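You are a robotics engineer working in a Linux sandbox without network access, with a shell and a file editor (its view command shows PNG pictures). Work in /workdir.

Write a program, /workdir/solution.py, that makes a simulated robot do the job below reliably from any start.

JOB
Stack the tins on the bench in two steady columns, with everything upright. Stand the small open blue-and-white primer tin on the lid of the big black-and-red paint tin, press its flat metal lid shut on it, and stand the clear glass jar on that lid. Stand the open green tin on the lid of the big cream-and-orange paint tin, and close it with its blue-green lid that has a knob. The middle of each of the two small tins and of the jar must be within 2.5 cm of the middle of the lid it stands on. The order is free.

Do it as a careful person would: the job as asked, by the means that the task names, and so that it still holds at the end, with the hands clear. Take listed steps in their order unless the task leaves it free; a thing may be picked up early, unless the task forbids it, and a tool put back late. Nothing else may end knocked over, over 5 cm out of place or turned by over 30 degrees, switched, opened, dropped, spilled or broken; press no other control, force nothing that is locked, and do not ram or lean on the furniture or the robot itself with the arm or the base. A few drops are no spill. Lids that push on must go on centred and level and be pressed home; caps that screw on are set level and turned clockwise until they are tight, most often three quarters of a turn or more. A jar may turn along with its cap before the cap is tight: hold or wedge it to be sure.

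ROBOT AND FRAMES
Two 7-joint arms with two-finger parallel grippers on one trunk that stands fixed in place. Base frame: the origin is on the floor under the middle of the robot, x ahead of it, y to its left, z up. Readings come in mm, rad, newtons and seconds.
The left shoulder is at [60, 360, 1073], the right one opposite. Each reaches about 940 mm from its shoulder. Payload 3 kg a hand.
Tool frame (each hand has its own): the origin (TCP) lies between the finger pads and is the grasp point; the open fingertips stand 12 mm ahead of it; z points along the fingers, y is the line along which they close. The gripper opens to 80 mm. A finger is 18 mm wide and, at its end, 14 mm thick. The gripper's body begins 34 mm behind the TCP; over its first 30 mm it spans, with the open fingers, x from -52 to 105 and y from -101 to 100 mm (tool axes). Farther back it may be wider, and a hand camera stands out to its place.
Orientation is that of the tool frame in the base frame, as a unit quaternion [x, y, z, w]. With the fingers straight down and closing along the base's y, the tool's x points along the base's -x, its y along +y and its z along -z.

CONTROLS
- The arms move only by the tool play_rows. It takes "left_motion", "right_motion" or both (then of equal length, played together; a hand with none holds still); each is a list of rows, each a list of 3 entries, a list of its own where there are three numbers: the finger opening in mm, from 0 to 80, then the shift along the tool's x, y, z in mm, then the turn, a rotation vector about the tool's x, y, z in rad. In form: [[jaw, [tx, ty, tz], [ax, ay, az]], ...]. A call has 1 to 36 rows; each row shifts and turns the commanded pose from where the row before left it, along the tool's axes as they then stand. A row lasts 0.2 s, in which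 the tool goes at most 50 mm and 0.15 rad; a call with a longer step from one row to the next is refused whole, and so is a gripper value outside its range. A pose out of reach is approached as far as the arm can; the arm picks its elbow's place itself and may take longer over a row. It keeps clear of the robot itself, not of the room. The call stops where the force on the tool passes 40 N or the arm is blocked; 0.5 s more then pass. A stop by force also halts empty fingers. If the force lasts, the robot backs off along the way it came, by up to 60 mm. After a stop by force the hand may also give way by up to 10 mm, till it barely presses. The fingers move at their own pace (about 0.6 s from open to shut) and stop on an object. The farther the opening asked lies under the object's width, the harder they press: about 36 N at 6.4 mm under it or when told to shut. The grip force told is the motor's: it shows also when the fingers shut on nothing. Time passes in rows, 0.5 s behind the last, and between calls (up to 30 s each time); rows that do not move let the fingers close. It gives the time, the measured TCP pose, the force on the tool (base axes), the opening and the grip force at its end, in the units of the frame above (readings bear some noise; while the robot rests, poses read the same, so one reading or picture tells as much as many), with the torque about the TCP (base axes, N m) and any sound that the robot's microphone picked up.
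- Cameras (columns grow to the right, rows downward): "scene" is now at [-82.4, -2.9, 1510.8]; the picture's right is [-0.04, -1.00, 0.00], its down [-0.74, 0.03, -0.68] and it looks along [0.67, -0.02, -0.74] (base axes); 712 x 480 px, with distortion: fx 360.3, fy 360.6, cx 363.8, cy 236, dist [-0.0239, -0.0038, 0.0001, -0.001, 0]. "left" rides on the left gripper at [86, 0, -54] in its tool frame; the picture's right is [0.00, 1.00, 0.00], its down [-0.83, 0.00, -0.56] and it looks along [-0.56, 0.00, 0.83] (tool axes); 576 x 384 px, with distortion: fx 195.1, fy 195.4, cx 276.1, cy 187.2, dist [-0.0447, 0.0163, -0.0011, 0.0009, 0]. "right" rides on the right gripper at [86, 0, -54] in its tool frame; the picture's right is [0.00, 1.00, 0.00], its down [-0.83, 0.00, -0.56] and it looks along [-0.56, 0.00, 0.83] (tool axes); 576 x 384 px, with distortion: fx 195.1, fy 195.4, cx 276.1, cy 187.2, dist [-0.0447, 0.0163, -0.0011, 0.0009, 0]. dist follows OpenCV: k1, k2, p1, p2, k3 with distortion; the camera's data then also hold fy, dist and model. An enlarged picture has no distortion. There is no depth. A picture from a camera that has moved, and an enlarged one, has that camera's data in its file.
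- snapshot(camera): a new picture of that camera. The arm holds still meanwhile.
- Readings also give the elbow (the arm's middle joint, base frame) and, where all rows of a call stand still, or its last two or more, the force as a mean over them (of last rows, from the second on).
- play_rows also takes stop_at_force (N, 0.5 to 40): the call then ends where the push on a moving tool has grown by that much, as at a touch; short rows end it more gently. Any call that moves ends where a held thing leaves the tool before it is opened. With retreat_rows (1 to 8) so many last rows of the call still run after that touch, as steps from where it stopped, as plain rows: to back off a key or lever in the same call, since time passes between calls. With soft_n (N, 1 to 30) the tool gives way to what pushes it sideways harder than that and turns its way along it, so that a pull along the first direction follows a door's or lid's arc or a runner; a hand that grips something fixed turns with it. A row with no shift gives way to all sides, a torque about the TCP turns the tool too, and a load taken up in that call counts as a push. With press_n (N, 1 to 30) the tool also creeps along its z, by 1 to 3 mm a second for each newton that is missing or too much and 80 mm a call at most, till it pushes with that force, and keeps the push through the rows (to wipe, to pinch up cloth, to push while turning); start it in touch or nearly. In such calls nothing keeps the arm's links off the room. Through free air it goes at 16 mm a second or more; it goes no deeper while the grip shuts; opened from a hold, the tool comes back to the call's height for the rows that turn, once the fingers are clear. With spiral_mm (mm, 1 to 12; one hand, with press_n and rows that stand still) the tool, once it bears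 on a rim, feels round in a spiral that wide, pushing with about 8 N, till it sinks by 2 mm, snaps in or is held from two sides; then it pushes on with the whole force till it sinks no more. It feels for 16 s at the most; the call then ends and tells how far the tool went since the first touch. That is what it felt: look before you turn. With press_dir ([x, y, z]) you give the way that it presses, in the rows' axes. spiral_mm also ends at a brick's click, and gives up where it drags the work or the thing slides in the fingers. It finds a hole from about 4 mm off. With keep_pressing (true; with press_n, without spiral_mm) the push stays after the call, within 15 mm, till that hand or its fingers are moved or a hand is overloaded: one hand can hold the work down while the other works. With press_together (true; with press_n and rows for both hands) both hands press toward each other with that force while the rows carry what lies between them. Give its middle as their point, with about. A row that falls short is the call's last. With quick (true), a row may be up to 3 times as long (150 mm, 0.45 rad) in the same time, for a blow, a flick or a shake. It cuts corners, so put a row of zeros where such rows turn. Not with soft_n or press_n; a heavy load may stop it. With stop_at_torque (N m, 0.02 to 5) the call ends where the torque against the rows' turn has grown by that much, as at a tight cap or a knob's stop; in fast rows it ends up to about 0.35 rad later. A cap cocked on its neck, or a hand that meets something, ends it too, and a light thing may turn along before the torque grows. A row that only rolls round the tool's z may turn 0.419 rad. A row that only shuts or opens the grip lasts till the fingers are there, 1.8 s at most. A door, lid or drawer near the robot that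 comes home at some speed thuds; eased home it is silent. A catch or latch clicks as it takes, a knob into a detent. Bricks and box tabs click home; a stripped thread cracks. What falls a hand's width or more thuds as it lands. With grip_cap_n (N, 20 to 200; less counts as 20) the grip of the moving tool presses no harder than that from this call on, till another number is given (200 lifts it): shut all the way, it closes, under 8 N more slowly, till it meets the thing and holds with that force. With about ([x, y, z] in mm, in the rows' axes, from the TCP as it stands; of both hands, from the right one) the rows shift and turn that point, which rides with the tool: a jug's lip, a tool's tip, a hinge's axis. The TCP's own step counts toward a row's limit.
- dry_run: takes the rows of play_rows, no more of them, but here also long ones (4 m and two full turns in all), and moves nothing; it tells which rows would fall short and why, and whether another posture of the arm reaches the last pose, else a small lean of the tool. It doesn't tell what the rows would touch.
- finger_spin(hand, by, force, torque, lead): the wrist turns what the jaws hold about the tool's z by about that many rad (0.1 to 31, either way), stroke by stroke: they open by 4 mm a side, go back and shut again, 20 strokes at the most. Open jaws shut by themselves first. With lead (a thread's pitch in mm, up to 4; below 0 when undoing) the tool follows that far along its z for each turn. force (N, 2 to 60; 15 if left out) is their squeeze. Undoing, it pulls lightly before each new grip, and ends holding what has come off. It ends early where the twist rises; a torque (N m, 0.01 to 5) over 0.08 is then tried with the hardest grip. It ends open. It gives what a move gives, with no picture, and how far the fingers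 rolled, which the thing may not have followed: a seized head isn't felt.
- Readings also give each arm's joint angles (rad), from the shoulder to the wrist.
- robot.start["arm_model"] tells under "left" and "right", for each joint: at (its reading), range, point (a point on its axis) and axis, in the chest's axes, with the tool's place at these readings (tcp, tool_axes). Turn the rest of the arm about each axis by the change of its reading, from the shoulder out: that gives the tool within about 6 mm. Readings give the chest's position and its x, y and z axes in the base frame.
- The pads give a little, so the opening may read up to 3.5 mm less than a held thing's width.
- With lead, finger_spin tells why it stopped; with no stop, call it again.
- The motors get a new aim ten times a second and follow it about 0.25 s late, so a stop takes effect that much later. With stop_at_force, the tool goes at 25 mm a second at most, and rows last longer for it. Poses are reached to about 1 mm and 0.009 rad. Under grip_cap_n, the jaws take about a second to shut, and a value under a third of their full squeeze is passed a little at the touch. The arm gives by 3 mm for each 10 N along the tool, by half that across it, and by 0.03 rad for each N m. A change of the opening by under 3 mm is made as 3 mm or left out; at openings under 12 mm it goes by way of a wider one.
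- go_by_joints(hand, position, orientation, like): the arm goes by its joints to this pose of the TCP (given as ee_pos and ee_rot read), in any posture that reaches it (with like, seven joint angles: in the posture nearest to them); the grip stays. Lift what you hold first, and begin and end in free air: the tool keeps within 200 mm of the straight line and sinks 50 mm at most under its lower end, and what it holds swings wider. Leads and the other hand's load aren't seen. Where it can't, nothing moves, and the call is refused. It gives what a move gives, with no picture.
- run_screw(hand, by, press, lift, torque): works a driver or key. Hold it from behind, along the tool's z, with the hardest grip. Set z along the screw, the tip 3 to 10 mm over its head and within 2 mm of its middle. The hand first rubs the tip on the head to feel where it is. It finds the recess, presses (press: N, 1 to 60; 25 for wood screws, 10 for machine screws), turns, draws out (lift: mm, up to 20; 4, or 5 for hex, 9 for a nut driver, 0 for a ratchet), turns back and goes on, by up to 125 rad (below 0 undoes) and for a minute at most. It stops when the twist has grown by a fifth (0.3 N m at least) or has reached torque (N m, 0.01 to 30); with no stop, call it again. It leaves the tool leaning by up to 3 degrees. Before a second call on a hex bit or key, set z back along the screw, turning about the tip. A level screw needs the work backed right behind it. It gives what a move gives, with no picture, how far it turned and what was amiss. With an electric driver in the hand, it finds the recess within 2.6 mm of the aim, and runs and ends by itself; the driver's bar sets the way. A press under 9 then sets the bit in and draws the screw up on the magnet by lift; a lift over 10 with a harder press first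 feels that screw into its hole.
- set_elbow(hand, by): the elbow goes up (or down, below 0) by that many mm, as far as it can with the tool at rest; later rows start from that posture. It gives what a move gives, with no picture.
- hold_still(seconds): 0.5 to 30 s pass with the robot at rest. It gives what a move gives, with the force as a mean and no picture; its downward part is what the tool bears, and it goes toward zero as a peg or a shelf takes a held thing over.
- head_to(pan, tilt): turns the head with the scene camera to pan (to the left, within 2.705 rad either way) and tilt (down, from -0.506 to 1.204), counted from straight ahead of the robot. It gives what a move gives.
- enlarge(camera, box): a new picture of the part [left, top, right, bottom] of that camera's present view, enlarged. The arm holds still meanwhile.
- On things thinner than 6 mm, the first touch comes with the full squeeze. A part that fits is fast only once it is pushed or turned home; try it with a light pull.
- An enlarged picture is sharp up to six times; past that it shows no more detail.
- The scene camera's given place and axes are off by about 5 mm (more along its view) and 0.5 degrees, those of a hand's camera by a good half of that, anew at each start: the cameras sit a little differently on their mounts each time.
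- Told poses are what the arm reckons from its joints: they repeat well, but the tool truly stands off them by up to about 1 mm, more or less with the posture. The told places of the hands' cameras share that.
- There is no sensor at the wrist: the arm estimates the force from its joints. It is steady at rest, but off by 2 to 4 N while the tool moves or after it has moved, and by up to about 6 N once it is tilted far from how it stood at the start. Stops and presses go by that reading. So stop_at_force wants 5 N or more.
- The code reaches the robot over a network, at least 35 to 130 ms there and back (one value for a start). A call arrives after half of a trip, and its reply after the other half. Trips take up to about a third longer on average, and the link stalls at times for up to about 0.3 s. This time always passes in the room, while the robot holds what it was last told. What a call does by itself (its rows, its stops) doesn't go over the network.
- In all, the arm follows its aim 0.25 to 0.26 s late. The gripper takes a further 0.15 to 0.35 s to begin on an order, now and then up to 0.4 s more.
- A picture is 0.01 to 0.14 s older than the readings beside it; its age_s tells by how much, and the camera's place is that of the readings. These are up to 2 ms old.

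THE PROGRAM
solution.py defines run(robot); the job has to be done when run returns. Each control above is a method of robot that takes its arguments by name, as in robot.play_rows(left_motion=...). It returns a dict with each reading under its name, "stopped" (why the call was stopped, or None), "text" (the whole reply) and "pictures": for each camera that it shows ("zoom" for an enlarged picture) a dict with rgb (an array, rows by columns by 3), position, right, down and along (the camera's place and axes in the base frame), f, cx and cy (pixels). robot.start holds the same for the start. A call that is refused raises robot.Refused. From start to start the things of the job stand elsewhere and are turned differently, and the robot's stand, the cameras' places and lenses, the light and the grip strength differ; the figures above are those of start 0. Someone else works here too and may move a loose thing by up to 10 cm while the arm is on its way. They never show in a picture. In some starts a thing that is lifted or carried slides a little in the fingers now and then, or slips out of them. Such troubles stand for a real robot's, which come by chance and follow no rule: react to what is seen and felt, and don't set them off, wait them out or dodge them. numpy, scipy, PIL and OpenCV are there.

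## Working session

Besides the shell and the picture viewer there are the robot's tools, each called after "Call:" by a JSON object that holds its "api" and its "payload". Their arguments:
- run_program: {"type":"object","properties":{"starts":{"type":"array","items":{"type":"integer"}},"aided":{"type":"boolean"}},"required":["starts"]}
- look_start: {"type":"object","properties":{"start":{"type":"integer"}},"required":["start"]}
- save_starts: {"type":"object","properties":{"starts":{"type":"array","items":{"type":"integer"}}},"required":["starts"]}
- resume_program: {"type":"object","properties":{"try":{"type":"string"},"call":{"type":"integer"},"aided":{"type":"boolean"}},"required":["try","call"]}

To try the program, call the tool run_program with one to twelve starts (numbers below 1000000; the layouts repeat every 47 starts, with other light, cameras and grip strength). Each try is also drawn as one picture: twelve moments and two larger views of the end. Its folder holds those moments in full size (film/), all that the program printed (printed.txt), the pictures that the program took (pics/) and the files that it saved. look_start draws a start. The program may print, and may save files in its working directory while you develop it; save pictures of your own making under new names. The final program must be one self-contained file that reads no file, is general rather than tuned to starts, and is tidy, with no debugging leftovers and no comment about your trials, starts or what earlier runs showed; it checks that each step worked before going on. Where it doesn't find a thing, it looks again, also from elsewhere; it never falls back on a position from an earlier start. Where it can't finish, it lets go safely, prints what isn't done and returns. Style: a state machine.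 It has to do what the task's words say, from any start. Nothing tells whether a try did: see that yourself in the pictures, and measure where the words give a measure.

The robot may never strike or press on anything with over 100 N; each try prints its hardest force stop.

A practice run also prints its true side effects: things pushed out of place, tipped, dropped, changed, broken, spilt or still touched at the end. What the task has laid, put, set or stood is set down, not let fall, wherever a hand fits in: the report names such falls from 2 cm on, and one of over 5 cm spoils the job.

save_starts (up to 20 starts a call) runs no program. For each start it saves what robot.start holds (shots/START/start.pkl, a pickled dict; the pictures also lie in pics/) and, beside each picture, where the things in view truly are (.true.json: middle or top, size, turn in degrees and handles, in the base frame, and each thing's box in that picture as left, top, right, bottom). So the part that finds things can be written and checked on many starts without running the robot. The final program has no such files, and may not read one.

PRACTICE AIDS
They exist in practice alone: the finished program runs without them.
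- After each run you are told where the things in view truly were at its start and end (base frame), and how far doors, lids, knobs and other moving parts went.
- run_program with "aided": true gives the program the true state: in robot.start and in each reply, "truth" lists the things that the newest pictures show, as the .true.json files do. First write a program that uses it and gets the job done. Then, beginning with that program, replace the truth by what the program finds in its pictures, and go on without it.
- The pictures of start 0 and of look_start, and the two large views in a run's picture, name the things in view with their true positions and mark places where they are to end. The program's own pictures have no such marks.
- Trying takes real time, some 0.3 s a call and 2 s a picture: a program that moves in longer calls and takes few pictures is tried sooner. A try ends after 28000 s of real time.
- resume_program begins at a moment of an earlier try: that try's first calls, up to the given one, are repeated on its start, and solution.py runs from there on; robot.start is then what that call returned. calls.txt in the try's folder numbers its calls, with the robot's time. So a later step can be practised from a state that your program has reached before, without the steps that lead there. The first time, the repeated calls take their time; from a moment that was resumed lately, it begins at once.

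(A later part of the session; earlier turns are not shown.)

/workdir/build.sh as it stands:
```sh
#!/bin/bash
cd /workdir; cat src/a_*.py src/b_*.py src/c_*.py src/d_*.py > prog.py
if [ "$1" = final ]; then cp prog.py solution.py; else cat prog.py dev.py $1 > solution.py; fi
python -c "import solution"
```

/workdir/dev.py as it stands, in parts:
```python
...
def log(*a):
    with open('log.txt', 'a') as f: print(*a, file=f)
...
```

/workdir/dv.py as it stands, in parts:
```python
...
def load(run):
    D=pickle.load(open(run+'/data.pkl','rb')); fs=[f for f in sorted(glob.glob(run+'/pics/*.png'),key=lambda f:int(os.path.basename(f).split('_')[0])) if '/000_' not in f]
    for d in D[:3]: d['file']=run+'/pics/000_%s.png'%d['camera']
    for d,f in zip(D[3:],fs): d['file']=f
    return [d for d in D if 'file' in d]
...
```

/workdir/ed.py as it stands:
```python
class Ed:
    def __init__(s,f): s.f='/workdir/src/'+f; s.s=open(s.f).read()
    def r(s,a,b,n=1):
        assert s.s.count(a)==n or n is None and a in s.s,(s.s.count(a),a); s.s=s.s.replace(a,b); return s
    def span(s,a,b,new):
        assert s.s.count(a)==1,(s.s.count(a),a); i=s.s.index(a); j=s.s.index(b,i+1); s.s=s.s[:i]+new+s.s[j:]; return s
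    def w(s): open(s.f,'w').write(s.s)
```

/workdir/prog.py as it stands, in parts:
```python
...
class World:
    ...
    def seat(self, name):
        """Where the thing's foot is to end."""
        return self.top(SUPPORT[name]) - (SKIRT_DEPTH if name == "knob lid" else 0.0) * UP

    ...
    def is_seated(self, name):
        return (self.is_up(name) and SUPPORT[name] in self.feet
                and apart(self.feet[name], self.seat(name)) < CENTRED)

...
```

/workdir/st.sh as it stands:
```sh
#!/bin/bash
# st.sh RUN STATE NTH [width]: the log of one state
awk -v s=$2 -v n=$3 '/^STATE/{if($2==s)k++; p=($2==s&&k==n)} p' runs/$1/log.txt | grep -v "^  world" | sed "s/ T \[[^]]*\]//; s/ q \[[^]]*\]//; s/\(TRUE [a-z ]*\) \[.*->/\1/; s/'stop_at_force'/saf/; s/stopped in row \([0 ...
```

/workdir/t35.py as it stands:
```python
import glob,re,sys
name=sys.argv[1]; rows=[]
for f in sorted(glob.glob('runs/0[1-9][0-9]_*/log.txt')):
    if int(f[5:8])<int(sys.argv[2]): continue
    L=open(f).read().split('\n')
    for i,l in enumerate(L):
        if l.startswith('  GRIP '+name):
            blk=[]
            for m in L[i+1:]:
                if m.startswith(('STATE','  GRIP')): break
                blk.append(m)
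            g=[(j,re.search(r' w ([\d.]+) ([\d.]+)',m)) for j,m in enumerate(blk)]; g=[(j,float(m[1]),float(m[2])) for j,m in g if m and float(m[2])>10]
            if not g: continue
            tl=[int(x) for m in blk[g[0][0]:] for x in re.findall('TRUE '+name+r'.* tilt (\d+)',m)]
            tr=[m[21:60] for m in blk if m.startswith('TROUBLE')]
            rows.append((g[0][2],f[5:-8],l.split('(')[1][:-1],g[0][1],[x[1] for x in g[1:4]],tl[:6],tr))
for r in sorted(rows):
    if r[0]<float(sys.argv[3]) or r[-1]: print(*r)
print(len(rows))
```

Call:
{"api": "run_program", "payload": {"starts": [218,2,5,24,124], "aided": true}}

```text
start 218: the program ran to its end; ended at 408 s after 264 calls; force stops 0; side effects: none; picture: runs/045_start218/film.png
truly, at the start (base frame, mm): primer tin middle [858.0, -88.0, 820.0], turned 163.0 degrees; lid middle [608.0, -467.0, 921.0], turned -135.0 degrees; lid middle [707.0, -141.0, 764.0], turned -135.0 degrees; brush jar middle [423.0, -420.0, 817.0], turned -4.0 degrees; spacer tin middle [272.0, -561.0, 829.0], turned 152.0 degrees; lid middle [481.0, -622.0, 921.0], turned -135.0 degrees; lid middle [156.0, -721.0, 784.0], turned -135.0 degrees; emulsion tin middle [481.0, -622.0, 840.0], turned -135.0 degrees; dial middle [523.0, -297.0, 810.0], turned to 0.0 degrees (shut 0.0, open 355.0)
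truly, at the end (base frame, mm): primer tin middle [613.0, -466.0, 981.0], turned 115.0 degrees; lid middle [608.0, -467.0, 921.0], turned -135.0 degrees; lid middle [613.0, -465.0, 1041.0], turned -162.0 degrees; brush jar middle [619.0, -466.0, 1098.0], turned -4.0 degrees; spacer tin middle [484.0, -623.0, 990.0], turned 122.0 degrees; lid middle [481.0, -622.0, 921.0], turned -135.0 degrees; lid middle [484.0, -623.0, 1065.0], turned -92.0 degrees
truly, parts that move: dial turns from 0 (shut) to 355 (open) degrees: 0 at the start, 0 to 0 on the way, 0 at the end; safety drawer slides from 0 (shut) to 330 (open) mm: 0 at the start, 0 to 0 on the way, 0 at the end; fixings drawer slides from 0 (shut) to 330 (open) mm: 0 at the start, 0 to 0 on the way, 0 at the end; tiling drawer slides from 0 (shut) to 330 (open) mm: 0 at the start, 0 to 0 on the way, 0 at the end
STAND_PRIMER: the primer tin left the fingers

start 2: the program ran to its end; ended at 400 s after 243 calls; force stops 0; side effects: none; picture: runs/045_start2/film.png
truly, at the start (base frame, mm): primer tin middle [743.0, 279.0, 820.0], turned -82.0 degrees; lid middle [810.0, 100.0, 921.0], turned -90.0 degrees; lid middle [650.0, 400.0, 764.0], turned -90.0 degrees; brush jar middle [653.0, -4.0, 817.0], turned -53.0 degrees; spacer tin middle [625.0, -179.0, 829.0], turned 56.0 degrees; lid middle [831.0, -133.0, 921.0], turned 3.0 degrees; lid middle [670.0, -400.0, 784.0], turned -90.0 degrees; dial middle [630.0, 160.0, 810.0], turned to 0.0 degrees (shut 0.0, open 355.0); setting timer middle [630.0, 160.0, 779.0], turned -90.0 degrees; emulsion tin middle [831.0, -133.0, 840.0], turned 3.0 degrees; masonry paint tin middle [810.0, 100.0, 840.0], turned -90.0 degrees
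truly, at the end (base frame, mm): primer tin middle [808.0, 100.0, 981.0], turned -91.0 degrees; lid middle [810.0, 100.0, 921.0], turned -90.0 degrees; lid middle [806.0, 101.0, 1042.0], turned -127.0 degrees; brush jar middle [807.0, 99.0, 1098.0], turned -62.0 degrees; spacer tin middle [834.0, -128.0, 990.0], turned 83.0 degrees; lid middle [831.0, -133.0, 921.0], turned 3.0 degrees; lid middle [834.0, -128.0, 1066.0], turned -70.0 degrees
truly, parts that move: dial turns from 0 (shut) to 355 (open) degrees: 0 at the start, 0 to 0 on the way, 0 at the end; fixings drawer slides from 0 (shut) to 330 (open) mm: 0 at the start, 0 to 0 on the way, 0 at the end; safety drawer slides from 0 (shut) to 330 (open) mm: 0 at the start, 0 to 0 on the way, 0 at the end

start 5: the program ran to its end; ended at 407 s after 253 calls; force stops 0; side effects: none; picture: runs/045_start5/film.png
truly, at the start (base frame, mm): primer tin middle [776.0, 435.0, 820.0], turned -88.0 degrees; lid middle [810.0, 100.0, 921.0], turned -90.0 degrees; lid middle [650.0, 400.0, 764.0], turned -90.0 degrees; brush jar middle [662.0, -14.0, 817.0], turned 75.0 degrees; spacer tin middle [620.0, -252.0, 829.0], turned 178.0 degrees; lid middle [833.0, -89.0, 921.0], turned 162.0 degrees; lid middle [670.0, -400.0, 784.0], turned -90.0 degrees; dial middle [630.0, 160.0, 810.0], turned to 0.0 degrees (shut 0.0, open 355.0); setting timer middle [630.0, 160.0, 779.0], turned -90.0 degrees
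truly, at the end (base frame, mm): primer tin middle [811.0, 102.0, 981.0], turned -92.0 degrees; lid middle [810.0, 100.0, 921.0], turned -90.0 degrees; lid middle [811.0, 103.0, 1042.0], turned -125.0 degrees; brush jar middle [813.0, 103.0, 1098.0], turned 64.0 degrees; spacer tin middle [832.0, -89.0, 990.0], turned -151.0 degrees; lid middle [833.0, -89.0, 921.0], turned 162.0 degrees; lid middle [832.0, -89.0, 1066.0], turned -66.0 degrees
truly, parts that move: dial turns from 0 (shut) to 355 (open) degrees: 0 at the start, 0 to 0 on the way, 0 at the end; fixings drawer slides from 0 (shut) to 330 (open) mm: 0 at the start, 0 to 0 on the way, 0 at the end; safety drawer slides from 0 (shut) to 330 (open) mm: 0 at the start, 0 to 0 on the way, 0 at the end; tiling drawer slides from 0 (shut) to 330 (open) mm: 0 at the start, 0 to 0 on the way, 0 at the end

start 24: the program ran to its end; ended at 400 s after 237 calls; force stops 0; side effects: none; picture: runs/045_start24/film.png
truly, at the start (base frame, mm): primer tin middle [844.0, 349.0, 820.0], turned -68.0 degrees; lid middle [810.0, 100.0, 921.0], turned -90.0 degrees; lid middle [650.0, 400.0, 764.0], turned -90.0 degrees; brush jar middle [675.0, 70.0, 817.0], turned 106.0 degrees; spacer tin middle [646.0, -217.0, 829.0], turned -79.0 degrees; lid middle [813.0, -91.0, 921.0], turned 179.0 degrees; lid middle [670.0, -400.0, 784.0], turned -90.0 degrees; dial middle [630.0, 160.0, 810.0], turned to 0.0 degrees (shut 0.0, open 355.0)
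truly, at the end (base frame, mm): primer tin middle [812.0, 100.0, 981.0], turned -65.0 degrees; lid middle [810.0, 100.0, 921.0], turned -90.0 degrees; lid middle [812.0, 101.0, 1042.0], turned -126.0 degrees; brush jar middle [814.0, 101.0, 1098.0], turned 64.0 degrees; spacer tin middle [813.0, -91.0, 990.0], turned -54.0 degrees; lid middle [813.0, -91.0, 921.0], turned 179.0 degrees; lid middle [813.0, -91.0, 1065.0], turned -66.0 degrees
truly, parts that move: dial turns from 0 (shut) to 355 (open) degrees: 0 at the start, 0 to 0 on the way, 0 at the end; fixings drawer slides from 0 (shut) to 330 (open) mm: 0 at the start, 0 to 0 on the way, 0 at the end; safety drawer slides from 0 (shut) to 330 (open) mm: 0 at the start, 0 to 0 on the way, 0 at the end

start 124: the program ran to its end; ended at 358 s after 239 calls; force stops 0; side effects: none; picture: runs/045_start124/film.png
truly, at the start (base frame, mm): primer tin middle [858.0, -88.0, 820.0], turned 163.0 degrees; lid middle [608.0, -467.0, 921.0], turned -135.0 degrees; lid middle [707.0, -141.0, 764.0], turned -135.0 degrees; brush jar middle [423.0, -420.0, 817.0], turned -4.0 degrees; spacer tin middle [272.0, -561.0, 829.0], turned 152.0 degrees; lid middle [481.0, -622.0, 921.0], turned -135.0 degrees; emulsion tin middle [481.0, -622.0, 840.0], turned -135.0 degrees; masonry paint tin middle [608.0, -467.0, 840.0], turned -135.0 degrees; dial middle [523.0, -297.0, 810.0], turned to 0.0 degrees (shut 0.0, open 355.0); setting timer middle [523.0, -297.0, 779.0], turned -135.0 degrees
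truly, at the end (base frame, mm): primer tin middle [611.0, -475.0, 981.0], turned 154.0 degrees; lid middle [608.0, -467.0, 921.0], turned -135.0 degrees; lid middle [611.0, -475.0, 1041.0], turned -163.0 degrees; brush jar middle [612.0, -475.0, 1098.0], turned -1.0 degrees; spacer tin middle [480.0, -627.0, 990.0], turned 121.0 degrees; lid middle [481.0, -622.0, 921.0], turned -135.0 degrees; lid middle [480.0, -627.0, 1065.0], turned -92.0 degrees
truly, parts that move: dial turns from 0 (shut) to 355 (open) degrees: 0 at the start, 0 to 0 on the way, 0 at the end; safety drawer slides from 0 (shut) to 330 (open) mm: 0 at the start, 0 to 0 on the way, 0 at the end; fixings drawer slides from 0 (shut) to 330 (open) mm: 0 at the start, 0 to 0 on the way, 0 at the end; tiling drawer slides from 0 (shut) to 330 (open) mm: 0 at the start, 0 to 0 on the way, 0 at the end
```

```bash
cd /workdir && python t35.py primer 45 50; python t35.py green 45 50; python t35.py jar 45 50;  ./st.sh 045_start218 stand_primer 1 | tail -14
```

```text
20.2 045_start218 30, -50.0, 104.0 4.9 [0.0] [0, 0] ['the primer tin left the fingers']
20.4 045_start218 30, 50.0, 104.0 3.8 [4.8, 4.8, 4.8] [0, 5, 5, 5, 5, 5] []
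21.5 045_start24 24, 50.0, 102.0 5.3 [6.3, 6.3, 6.3] [6, 6, 6, 6, 5, 0] []
22.3 045_start5 24, 50.0, 102.0 4.9 [6.2, 6.2, 6.2] [9, 8, 8, 8, 8, 4] []
25.7 045_start2 24, -50.0, 102.0 4.3 [4.7, 4.7, 4.7] [3, 3, 3, 3, 3, 1] []
26.1 045_start124 30, -50.0, 104.0 5.0 [5.8, 5.8, 5.8] [8, 8, 8, 8, 8, 5] []
6
18.2 045_start218 0, -51.0, 112.0 0.0 [0.0, 2.8, 2.9] [0, 0, 0, 0, 0, 0] []
22.5 045_start24 24, 51.0, 120.0 5.1 [5.3, 5.3, 5.3] [0, 0, 0, 0, 1, 0] []
23.6 045_start5 30, 51.0, 122.0 5.2 [5.2, 5.2, 5.2] [0, 0, 0, 0, 0, 0] []
26.1 045_start2 24, 51.0, 120.0 4.0 [4.0, 4.0, 4.0] [0, 0, 0, 0, 0, 0] []
26.2 045_start124 0, -51.0, 112.0 2.8 [2.8, 2.8, 2.8] [0, 0, 0, 0, 0, 0] []
5
20.7 045_start218 10, 35.5, 89.0 5.0 [5.0, 4.5, 4.5] [0, 0, 3, 3, 3, 2] []
20.8 045_start5 30, -35.5, 97.0 4.7 [4.7, 4.7, 4.7] [0, 1, 1, 1, 0, 0] []
21.8 045_start24 30, -35.5, 97.0 4.4 [4.4, 4.6, 4.6] [0, 0, 0, 0, 0, 0] []
23.6 045_start124 10, 35.5, 89.0 5.0 [5.0, 5.0, 5.0] [0, 0, 0, 0, 1, 0] []
25.7 045_start2 30, -35.5, 97.0 5.0 [5.0, 5.0, 5.0] [0, 0, 0, 0, 0, 0] []
5
GRIP primer right (30, -50.0, 104.0)
#50 47.7 r play 23  [594.3, -467.2, 1031.3] F [1.3, 1.9, 0.6] w 80.0 0.1 
#51 find sight right black 28 pitch 0.88 0.86 0.86 [ 609.8 -467.   762. ] err [1.8 0. ]
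#53 52.1 r play 17  [856.9, -137.2, 967.8] F [0.0, 0.9, -0.8] w 39.0 0.1 
#54 find glance right primer 30 pitch 0.94 0.82 0.81 0.51 [858.8 -88.1 762. ] err [ 0.8 -0.1]
#55 find sight right primer 28 pitch 0.69 0.81 0.81 0.47 [858.5 -88.6 762. ] err [ 0.5 -0.6]
#56 55.8 r play 13 {saf: 9.0} [857.9, -139.0, 907.0] F [-0.5, 2.3, 0.0] w 39.0 0.1 
#57 fit primer 0.75 [0.9 0.4 0. ] err [ 1.3 -0.2]
#58 58.3 r play 9 {saf: 9.0} [857.4, -138.6, 866.3] F [0.6, 2.4, 0.4] w 39.0 0.2 
#59 61.5 r play 3  [857.1, -138.1, 866.4] F [0.1, 1.6, -0.1] w 4.9 20.2 
TRUE primer [860.0, -88.0, 820.0] tilt 0 [762.0, 879.0]
#62 64.0 r play 7  [856.9, -138.9, 931.8] F [-0.2, 1.8, -0.7] w 0.0 26.8 STOP7 the held thing left the tool; the commanded pose is
TRUE primer [866.0, -121.0, 820.0] tilt 0 [762.0, 879.0]
TROUBLE stand_primer the primer tin left the fingers
```

```bash
cd /workdir && cat > t36.py <<'E'
import glob,re,pickle,numpy as np
for name,sup,state in (('green','cream','cap_green'),('primer','black','slide_flat_lid')):
    out=[]
    for f in sorted(glob.glob('runs/0[2-9][0-9]_*/log.txt')):
        if int(f[5:8])<22: continue
        s=open(f).read()
        if 'STATE '+state not in s: continue
        a,b=s.split('STATE '+state,1)
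        P=lambda t:[np.array(eval(x)) for x in re.findall('TRUE '+name+r' \[[^]]*\] -> (\[[^]]*\])',t)]
        pa,pb=P(a),P(b)
        if not pa: continue
        try: c=np.array(pickle.load(open(f[:-7]+'data.pkl','rb'))[-1]['truth'][sup]['centre'])
        except Exception: continue
        e=(pb or pa)[-1]; out.append([np.hypot(*(x)[:2]) for x in (pa[-1]-c,e-pa[-1],e-c)])
    out=np.array(out); print(name,len(out)); 
    for i,t in enumerate(('after stand','shift by lid','final')): print(' ',t,np.median(out[:,i]).round(1),np.sort(out[:,i])[-8:].round(0))
E
python t36.py
```

```text
green 41
  after stand 2.8 [ 4.  4.  4.  4.  5.  7.  9. 13.]
  shift by lid 3.0 [5. 6. 6. 6. 7. 8. 8. 9.]
  final 5.1 [ 8.  9.  9.  9.  9.  9. 10. 13.]
primer 39
  after stand 1.4 [ 4.  4.  4.  4.  6.  6.  6. 15.]
  shift by lid 0.0 [0. 1. 2. 2. 2. 2. 2. 3.]
  final 2.0 [ 4.  4.  5.  5.  6.  9.  9. 15.]
```

```bash
cd /workdir && python - <<'E'
from ed import Ed
Ed('a_geom.py').r('''CENTRED = 17.0             # the job allows 25 mm; the rest is left for measuring errors
''','''ALLOWED_OFFSET = 23.0      # the job allows 25 mm; the rest is left for measuring errors
CENTRED = 13.0             # a thing farther off is stood anew, since its lid may shift it some more
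''').r('''    def is_seated(self, name):
''','''    def is_seated(self, name, within=ALLOWED_OFFSET):
''').r("self.seat(name)) < CENTRED)","self.seat(name)) < within)").w()
Ed('d_job.py').r('not world.is_seated("primer") and','not world.is_seated("primer", CENTRED) and').r('not world.is_seated("green") and','not world.is_seated("green", CENTRED) and').r('not world.is_seated("jar")','not world.is_seated("jar", CENTRED)').w()
E
./build.sh final && awk 'length>108{print FILENAME": "FNR}' solution.py; cp prog.py old/prog_v046.py; diff old/prog_v042.py old/prog_v046.py
```

```text
48,51d47
<     def rings_at(self, foot):
<         """The circles to look for at that place: up on a lid, glass shows best by its foot."""
<         return ((self.radius, 4.0),) if self.glass and is_above_bench(foot) else self.rings
< 
84c80,81
< CENTRED = 17.0             # the job allows 25 mm; the rest is left for measuring errors
---
> ALLOWED_OFFSET = 23.0      # the job allows 25 mm; the rest is left for measuring errors
> CENTRED = 13.0             # a thing farther off is stood anew, since its lid may shift it some more
229c226
<     def is_seated(self, name):
---
>     def is_seated(self, name, within=ALLOWED_OFFSET):
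231c228
<                 and apart(self.feet[name], self.seat(name)) < CENTRED)
---
>                 and apart(self.feet[name], self.seat(name)) < within)
313,314c310
<     rings = shape.rings_at(foot)
<     lines = [(*arc(*ring, full_turn), top_weight / len(rings)) for ring in rings]
---
>     lines = [(*arc(*ring, full_turn), top_weight / len(shape.rings)) for ring in shape.rings]
401,402c397
<         rings = shape.rings_at(grid[0, 0])
<         for radius, height in rings:
---
>         for radius, height in shape.rings:
411c406,415
<         return scores / len(rings)
---
>         return scores / len(shape.rings)
> 
>     def side_fits(self, shape, feet):
>         """How well the shape's left and right sides fit with its foot at each of these places."""
>         offsets = flat(self.eye - feet)
>         facing = np.arctan2(offsets[:, 1], offsets[:, 0])
>         half = np.arccos(np.minimum(shape.radius / np.linalg.norm(offsets, axis=1), 1))
>         rise = np.outer(np.linspace(0.15, 0.85, 25) * shape.wall, UP)
>         ends = [feet + arc(shape.radius, 0, facing + side * half)[0] for side in (1, -1)]
>         return [self.line_fit(end[:, None] + rise, UP, shape.glass).mean(1) for end in ends]
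475a480,487
> def find_by_sides(views, name, near):
>     """Where views from several sides show the thing's upright sides near a place, if they do."""
>     feet = square_grid(near, 45, 1.0).reshape(-1, 3)
>     fits = np.array([view.side_fits(SHAPES[name], feet) for view in views])
>     scores = np.sqrt(fits.clip(0)).mean((0, 1)) ** 2
>     return feet[scores.argmax()] if scores.max() > 0.14 + 0.2 / len(views) else None
> 
> 
944a957,980
>     def side_views(self, arm, name, foot):
>         """Close views of the thing from three sides, or else the head's if the arm reaches none."""
>         top, views = foot + SHAPES[name].height * UP, []
>         for angle in arm.bearing(top) + np.array([-55, 0, 55]):
>             for tilt in (25, 35, 15):
>                 with suppress(OutOfReach):
>                     self.travel(arm, Pose(top + 70 * UP - 90 * direction(angle), leaning(angle, tilt)))
>                     views.append(self.eyes.close_up(arm.side, name, foot, 35))
>                     break
>         return views or [self.eyes.close_up("scene", name, foot, 35)]
> 
>     def look_on_column(self, name, arms=None):
>         """Measure the thing if it is near its seat; tells whether it is."""
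>         seat = self.world.seat(name)
>         arm = self.hover(seat + SHAPES[name].height * UP, arms)
>         if not SHAPES[name].glass:
>             leeway = -0.2 if name == "flat lid" else 0.0    # the open tin's rim looks much like it
>             return self.eyes.sight(arm.side, name, seat, 45, leeway)
>         # From above, the circles of the lid show through the glass and would be taken for it.
>         foot = find_by_sides(self.side_views(arm, name, seat), name, seat)
>         if foot is not None:
>             self.world.feet[name] = foot
>         return foot is not None
> 
1006c1042,1045
<         """Bring the open fingers to the thing, looking on the way; gives up if anything was moved."""
---
>         """Bring the open fingers to the thing; gives up if looks on the way show that anything was moved.
> 
>         A thing on a column has been measured just before.
>         """
1010a1050,1052
>         if self.world.is_up(name):
>             arm.creep(pose)
>             return True
1110c1152,1153
<         self.examine(name, [arm])
---
>         if not self.look_on_column(name, [arm]):
>             raise Trouble(f"the {SHAPES[name].title} doesn't show where it was set down")
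1367c1410
<             State.STAND_PRIMER: not world.is_seated("primer") and not world.is_up("flat lid"),
---
>             State.STAND_PRIMER: not world.is_seated("primer", CENTRED) and not world.is_up("flat lid"),
1370c1413
<             State.STAND_GREEN: not world.is_seated("green") and not world.is_up("knob lid"),
---
>             State.STAND_GREEN: not world.is_seated("green", CENTRED) and not world.is_up("knob lid"),
1373c1416
<             State.STAND_JAR: "flat lid" in world.shut and not world.is_seated("jar"),
---
>             State.STAND_JAR: "flat lid" in world.shut and not world.is_seated("jar", CENTRED),
1417,1420c1460
<                 seat = self.world.seat(name)
<                 arm = self.worker.hover(seat + SHAPES[name].height * UP)
<                 leeway = -0.2 if name == "flat lid" else 0.0    # the open tin's rim looks much like it
<                 yield self.eyes.sight(arm.side, name, seat, 60, leeway)
---
>                 yield self.worker.look_on_column(name)
```

Call:
{"api": "run_program", "payload": {"starts": [240,241,242,243,244,255,265,278]}}

```text
start 240: the program ran to its end; ended at 397 s after 243 calls; force stops 0; side effects: none; picture: runs/046_start240/film.png
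truly, at the start (base frame, mm): primer tin middle [776.0, 435.0, 820.0], turned -88.0 degrees; lid middle [810.0, 100.0, 921.0], turned -90.0 degrees; lid middle [650.0, 400.0, 764.0], turned -90.0 degrees; brush jar middle [662.0, -14.0, 817.0], turned 75.0 degrees; spacer tin middle [620.0, -252.0, 829.0], turned 178.0 degrees; lid middle [833.0, -89.0, 921.0], turned 162.0 degrees; lid middle [670.0, -400.0, 784.0], turned -90.0 degrees
truly, at the end (base frame, mm): primer tin middle [810.0, 99.0, 981.0], turned -72.0 degrees; lid middle [810.0, 100.0, 921.0], turned -90.0 degrees; lid middle [809.0, 100.0, 1042.0], turned -129.0 degrees; brush jar middle [811.0, 97.0, 1098.0], turned 58.0 degrees; spacer tin middle [836.0, -84.0, 990.0], turned -148.0 degrees; lid middle [833.0, -89.0, 921.0], turned 162.0 degrees; lid middle [836.0, -84.0, 1066.0], turned -67.0 degrees
truly, parts that move: dial turns from 0 (shut) to 355 (open) degrees: 0 at the start, 0 to 0 on the way, 0 at the end; fixings drawer slides from 0 (shut) to 330 (open) mm: 0 at the start, 0 to 0 on the way, 0 at the end; safety drawer slides from 0 (shut) to 330 (open) mm: 0 at the start, 0 to 0 on the way, 0 at the end; tiling drawer slides from 0 (shut) to 330 (open) mm: 0 at the start, 0 to 0 on the way, 0 at the end

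start 241: the program ran to its end; ended at 411 s after 266 calls; force stops 0; side effects: none; picture: runs/046_start241/film.png
truly, at the start (base frame, mm): primer tin middle [799.0, 548.0, 820.0], turned 179.0 degrees; lid middle [780.0, 206.0, 921.0], turned -4.0 degrees; lid middle [650.0, 450.0, 764.0], turned -90.0 degrees; brush jar middle [639.0, 83.0, 817.0], turned -170.0 degrees; spacer tin middle [644.0, -181.0, 829.0], turned 163.0 degrees; lid middle [830.0, -50.0, 921.0], turned -90.0 degrees; lid middle [670.0, -350.0, 784.0], turned -90.0 degrees
truly, at the end (base frame, mm): primer tin middle [783.0, 207.0, 981.0], turned 157.0 degrees; lid middle [780.0, 206.0, 921.0], turned -4.0 degrees; lid middle [783.0, 208.0, 1041.0], turned -124.0 degrees; brush jar middle [788.0, 210.0, 1098.0], turned -120.0 degrees; spacer tin middle [832.0, -50.0, 990.0], turned -171.0 degrees; lid middle [830.0, -50.0, 921.0], turned -90.0 degrees; lid middle [832.0, -50.0, 1066.0], turned -69.0 degrees
truly, parts that move: dial turns from 0 (shut) to 355 (open) degrees: 0 at the start, 0 to 0 on the way, 0 at the end; fixings drawer slides from 0 (shut) to 330 (open) mm: 0 at the start, 0 to 0 on the way, 0 at the end; safety drawer slides from 0 (shut) to 330 (open) mm: 0 at the start, 0 to 0 on the way, 0 at the end; tiling drawer slides from 0 (shut) to 330 (open) mm: 0 at the start, 0 to 0 on the way, 0 at the end
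STAND_PRIMER: the primer tin left the fingers

start 242: the program ran to its end; ended at 400 s after 234 calls; force stops 0; side effects: none; picture: runs/046_start242/film.png
truly, at the start (base frame, mm): primer tin middle [776.0, 322.0, 820.0], turned -155.0 degrees; lid middle [783.0, 80.0, 921.0], turned -18.0 degrees; lid middle [650.0, 350.0, 764.0], turned -90.0 degrees; brush jar middle [682.0, -114.0, 817.0], turned -156.0 degrees; spacer tin middle [635.0, -304.0, 829.0], turned -162.0 degrees; lid middle [830.0, -174.0, 921.0], turned 85.0 degrees; lid middle [670.0, -450.0, 784.0], turned -90.0 degrees
truly, at the end (base frame, mm): primer tin middle [784.0, 79.0, 981.0], turned -152.0 degrees; lid middle [783.0, 80.0, 921.0], turned -18.0 degrees; lid middle [783.0, 79.0, 1041.0], turned -123.0 degrees; brush jar middle [784.0, 77.0, 1098.0], turned -168.0 degrees; spacer tin middle [831.0, -170.0, 990.0], turned -131.0 degrees; lid middle [830.0, -174.0, 921.0], turned 85.0 degrees; lid middle [831.0, -170.0, 1065.0], turned -68.0 degrees
truly, parts that move: dial turns from 0 (shut) to 355 (open) degrees: 0 at the start, 0 to 0 on the way, 0 at the end; fixings drawer slides from 0 (shut) to 330 (open) mm: 0 at the start, 0 to 0 on the way, 0 at the end; safety drawer slides from 0 (shut) to 330 (open) mm: 0 at the start, 0 to 0 on the way, 0 at the end

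start 243: the program ran to its end; ended at 464 s after 289 calls; force stops 0; side effects: none; picture: runs/046_start243/film.png
truly, at the start (base frame, mm): primer tin middle [639.0, 535.0, 820.0], turned 1.0 degrees; lid middle [729.0, 183.0, 921.0], turned -1.0 degrees; lid middle [600.0, 400.0, 764.0], turned -90.0 degrees; brush jar middle [616.0, -66.0, 817.0], turned 95.0 degrees; spacer tin middle [578.0, -222.0, 829.0], turned -22.0 degrees; lid middle [772.0, -119.0, 921.0], turned 62.0 degrees; lid middle [620.0, -400.0, 784.0], turned -90.0 degrees; masonry paint tin middle [729.0, 183.0, 840.0], turned -1.0 degrees; dial middle [580.0, 160.0, 810.0], turned to 0.0 degrees (shut 0.0, open 355.0); emulsion tin middle [772.0, -119.0, 840.0], turned 62.0 degrees; setting timer middle [580.0, 160.0, 779.0], turned -90.0 degrees
truly, at the end (base frame, mm): primer tin middle [729.0, 183.0, 981.0], turned -30.0 degrees; lid middle [729.0, 183.0, 921.0], turned -1.0 degrees; lid middle [727.0, 183.0, 1042.0], turned -114.0 degrees; brush jar middle [729.0, 182.0, 1098.0], turned 114.0 degrees; spacer tin middle [777.0, -117.0, 990.0], turned 6.0 degrees; lid middle [772.0, -119.0, 921.0], turned 62.0 degrees; lid middle [777.0, -117.0, 1066.0], turned -70.0 degrees
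truly, parts that move: dial turns from 0 (shut) to 355 (open) degrees: 0 at the start, 0 to 0 on the way, 0 at the end; fixings drawer slides from 0 (shut) to 330 (open) mm: 0 at the start, 0 to 0 on the way, 0 at the end; safety drawer slides from 0 (shut) to 330 (open) mm: 0 at the start, 0 to 0 on the way, 0 at the end; tiling drawer slides from 0 (shut) to 330 (open) mm: 0 at the start, 0 to 0 on the way, 0 at the end
CAP_GREEN: the lid with the knob left the fingers
CAP_GREEN: the lid with the knob left the fingers
CAP_GREEN: the lid with the knob left the fingers

start 244: the program ran to its end; ended at 406 s after 251 calls; force stops 0; side effects: none; picture: runs/046_start244/film.png
truly, at the start (base frame, mm): primer tin middle [621.0, 512.0, 820.0], turned 88.0 degrees; lid middle [736.0, 269.0, 921.0], turned 85.0 degrees; lid middle [600.0, 400.0, 764.0], turned -90.0 degrees; brush jar middle [567.0, 57.0, 817.0], turned -35.0 degrees; spacer tin middle [612.0, -235.0, 829.0], turned 104.0 degrees; lid middle [745.0, -65.0, 921.0], turned 0.0 degrees; lid middle [620.0, -400.0, 784.0], turned -90.0 degrees; dial middle [580.0, 160.0, 810.0], turned to 0.0 degrees (shut 0.0, open 355.0); emulsion tin middle [745.0, -65.0, 840.0], turned 0.0 degrees; setting timer middle [580.0, 160.0, 779.0], turned -90.0 degrees
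truly, at the end (base frame, mm): primer tin middle [745.0, 263.0, 981.0], turned 70.0 degrees; lid middle [736.0, 269.0, 921.0], turned 85.0 degrees; lid middle [744.0, 263.0, 1041.0], turned -107.0 degrees; brush jar middle [745.0, 261.0, 1098.0], turned -14.0 degrees; spacer tin middle [747.0, -61.0, 990.0], turned 137.0 degrees; lid middle [745.0, -65.0, 921.0], turned 0.0 degrees; lid middle [746.0, -60.0, 1065.0], turned -84.0 degrees
truly, parts that move: dial turns from 0 (shut) to 355 (open) degrees: 0 at the start, 0 to 0 on the way, 0 at the end; fixings drawer slides from 0 (shut) to 330 (open) mm: 0 at the start, 0 to 0 on the way, 0 at the end; safety drawer slides from 0 (shut) to 330 (open) mm: 0 at the start, 0 to 0 on the way, 0 at the end; tiling drawer slides from 0 (shut) to 330 (open) mm: 0 at the start, 0 to 0 on the way, 0 at the end
CAP_GREEN: the lid with the knob left the fingers

start 255: the program ran to its end; ended at 386 s after 230 calls; force stops 0; side effects: none; picture: runs/046_start255/film.png
truly, at the start (base frame, mm): primer tin middle [547.0, 328.0, 820.0], turned 166.0 degrees; lid middle [584.0, 173.0, 921.0], turned 93.0 degrees; lid middle [450.0, 450.0, 764.0], turned -90.0 degrees; brush jar middle [458.0, -106.0, 817.0], turned -75.0 degrees; spacer tin middle [591.0, -204.0, 829.0], turned -163.0 degrees; lid middle [630.0, -50.0, 921.0], turned -90.0 degrees; lid middle [470.0, -350.0, 784.0], turned -90.0 degrees; emulsion tin middle [630.0, -50.0, 840.0], turned -90.0 degrees; tan rag middle [713.0, -264.0, 765.0], its own corners [[738.0, -172.0, 769.0], [659.0, -294.0, 763.0], [740.0, -352.0, 767.0], [660.0, -232.0, 763.0]], 62% lying open; masonry paint tin middle [584.0, 173.0, 840.0],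 turned 93.0 degrees; dial middle [430.0, 210.0, 810.0], turned to 0.0 degrees (shut 0.0, open 355.0)
truly, at the end (base frame, mm): primer tin middle [584.0, 173.0, 981.0], turned -149.0 degrees; lid middle [584.0, 173.0, 921.0], turned 93.0 degrees; lid middle [582.0, 173.0, 1041.0], turned -111.0 degrees; brush jar middle [582.0, 172.0, 1098.0], turned -50.0 degrees; spacer tin middle [632.0, -50.0, 990.0], turned -152.0 degrees; lid middle [630.0, -50.0, 921.0], turned -90.0 degrees; lid middle [633.0, -49.0, 1065.0], turned -63.0 degrees
truly, parts that move: dial turns from 0 (shut) to 355 (open) degrees: 0 at the start, 0 to 0 on the way, 0 at the end; fixings drawer slides from 0 (shut) to 330 (open) mm: 0 at the start, 0 to 0 on the way, 0 at the end; safety drawer slides from 0 (shut) to 330 (open) mm: 0 at the start, 0 to 0 on the way, 0 at the end

start 265: the program ran to its end; ended at 622 s after 409 calls; force stops 0; side effects: none; picture: runs/046_start265/film.png
truly, at the start (base frame, mm): primer tin middle [858.0, -88.0, 820.0], turned 163.0 degrees; lid middle [608.0, -467.0, 921.0], turned -135.0 degrees; lid middle [707.0, -141.0, 764.0], turned -135.0 degrees; brush jar middle [423.0, -420.0, 817.0], turned -4.0 degrees; spacer tin middle [272.0, -561.0, 829.0], turned 152.0 degrees; lid middle [481.0, -622.0, 921.0], turned -135.0 degrees; lid middle [156.0, -721.0, 784.0], turned -135.0 degrees; dial middle [523.0, -297.0, 810.0], turned to 0.0 degrees (shut 0.0, open 355.0); emulsion tin middle [481.0, -622.0, 840.0], turned -135.0 degrees; setting timer middle [523.0, -297.0, 779.0], turned -135.0 degrees
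truly, at the end (base frame, mm): primer tin middle [613.0, -467.0, 981.0], turned 95.0 degrees; lid middle [608.0, -467.0, 921.0], turned -135.0 degrees; lid middle [613.0, -465.0, 1041.0], turned -156.0 degrees; brush jar middle [615.0, -463.0, 1098.0], turned 46.0 degrees; spacer tin middle [484.0, -621.0, 990.0], turned 123.0 degrees; lid middle [481.0, -622.0, 921.0], turned -135.0 degrees; lid middle [484.0, -621.0, 1065.0], turned -91.0 degrees
truly, parts that move: dial turns from 0 (shut) to 355 (open) degrees: 0 at the start, 0 to 0 on the way, 0 at the end; safety drawer slides from 0 (shut) to 330 (open) mm: 0 at the start, 0 to 0 on the way, 0 at the end; fixings drawer slides from 0 (shut) to 330 (open) mm: 0 at the start, 0 to 0 on the way, 0 at the end; tiling drawer slides from 0 (shut) to 330 (open) mm: 0 at the start, 0 to 0 on the way, 0 at the end
STAND_PRIMER: the right hand met something
STAND_GREEN: the green tin left the fingers

start 278: the program ran to its end; ended at 472 s after 286 calls; force stops 0; side effects: none; picture: runs/046_start278/film.png
truly, at the start (base frame, mm): primer tin middle [527.0, 407.0, 820.0], turned 70.0 degrees; lid middle [560.0, 100.0, 921.0], turned -90.0 degrees; lid middle [400.0, 400.0, 764.0], turned -90.0 degrees; brush jar middle [418.0, 54.0, 817.0], turned -30.0 degrees; spacer tin middle [375.0, -248.0, 829.0], turned 132.0 degrees; lid middle [580.0, -100.0, 921.0], turned -90.0 degrees; lid middle [420.0, -400.0, 784.0], turned -90.0 degrees; emulsion tin middle [580.0, -100.0, 840.0], turned -90.0 degrees; dial middle [380.0, 160.0, 810.0], turned to 0.0 degrees (shut 0.0, open 355.0); masonry paint tin middle [560.0, 100.0, 840.0], turned -90.0 degrees; tan rag middle [663.0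, -314.0, 765.0], its own corners [[688.0, -222.0, 769.0], [609.0, -344.0, 763.0], [690.0, -402.0, 767.0], [610.0, -282.0, 763.0]], 62% lying open; setting timer middle [380.0, 160.0, 779.0], turned -90.0 degrees; bucket trowel middle [872.0, -254.0, 816.0], turned 161.0 degrees
truly, at the end (base frame, mm): primer tin middle [562.0, 102.0, 981.0], turned 34.0 degrees; lid middle [560.0, 100.0, 921.0], turned -90.0 degrees; lid middle [562.0, 102.0, 1041.0], turned -119.0 degrees; brush jar middle [567.0, 100.0, 1098.0], turned -65.0 degrees; spacer tin middle [590.0, -107.0, 990.0], turned 152.0 degrees; lid middle [580.0, -100.0, 921.0], turned -90.0 degrees; lid middle [590.0, -107.0, 1065.0], turned -60.0 degrees
truly, parts that move: dial turns from 0 (shut) to 355 (open) degrees: 0 at the start, 0 to 0 on the way, 0 at the end; fixings drawer slides from 0 (shut) to 330 (open) mm: 0 at the start, 0 to 0 on the way, 0 at the end; safety drawer slides from 0 (shut) to 330 (open) mm: 0 at the start, 0 to 0 on the way, 0 at the end; tiling drawer slides from 0 (shut) to 330 (open) mm: 0 at the start, 0 to 0 on the way, 0 at the end
STAND_PRIMER: the primer tin left the fingers
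CAP_GREEN: the lid with the knob left the fingers
```

```bash
cd /workdir && cmp solution.py old/prog_v046.py && wc solution.py && ls runs | tail -12 && cat runs/046_start265/printed.txt | head -50
```

```text
 1551  7943 71350 solution.py
045_start2
045_start218
045_start24
045_start5
046_start240
046_start241
046_start242
046_start243
046_start244
046_start255
046_start265
046_start278
STAND_PRIMER: the right hand met something
STAND_GREEN: the green tin left the fingers
```

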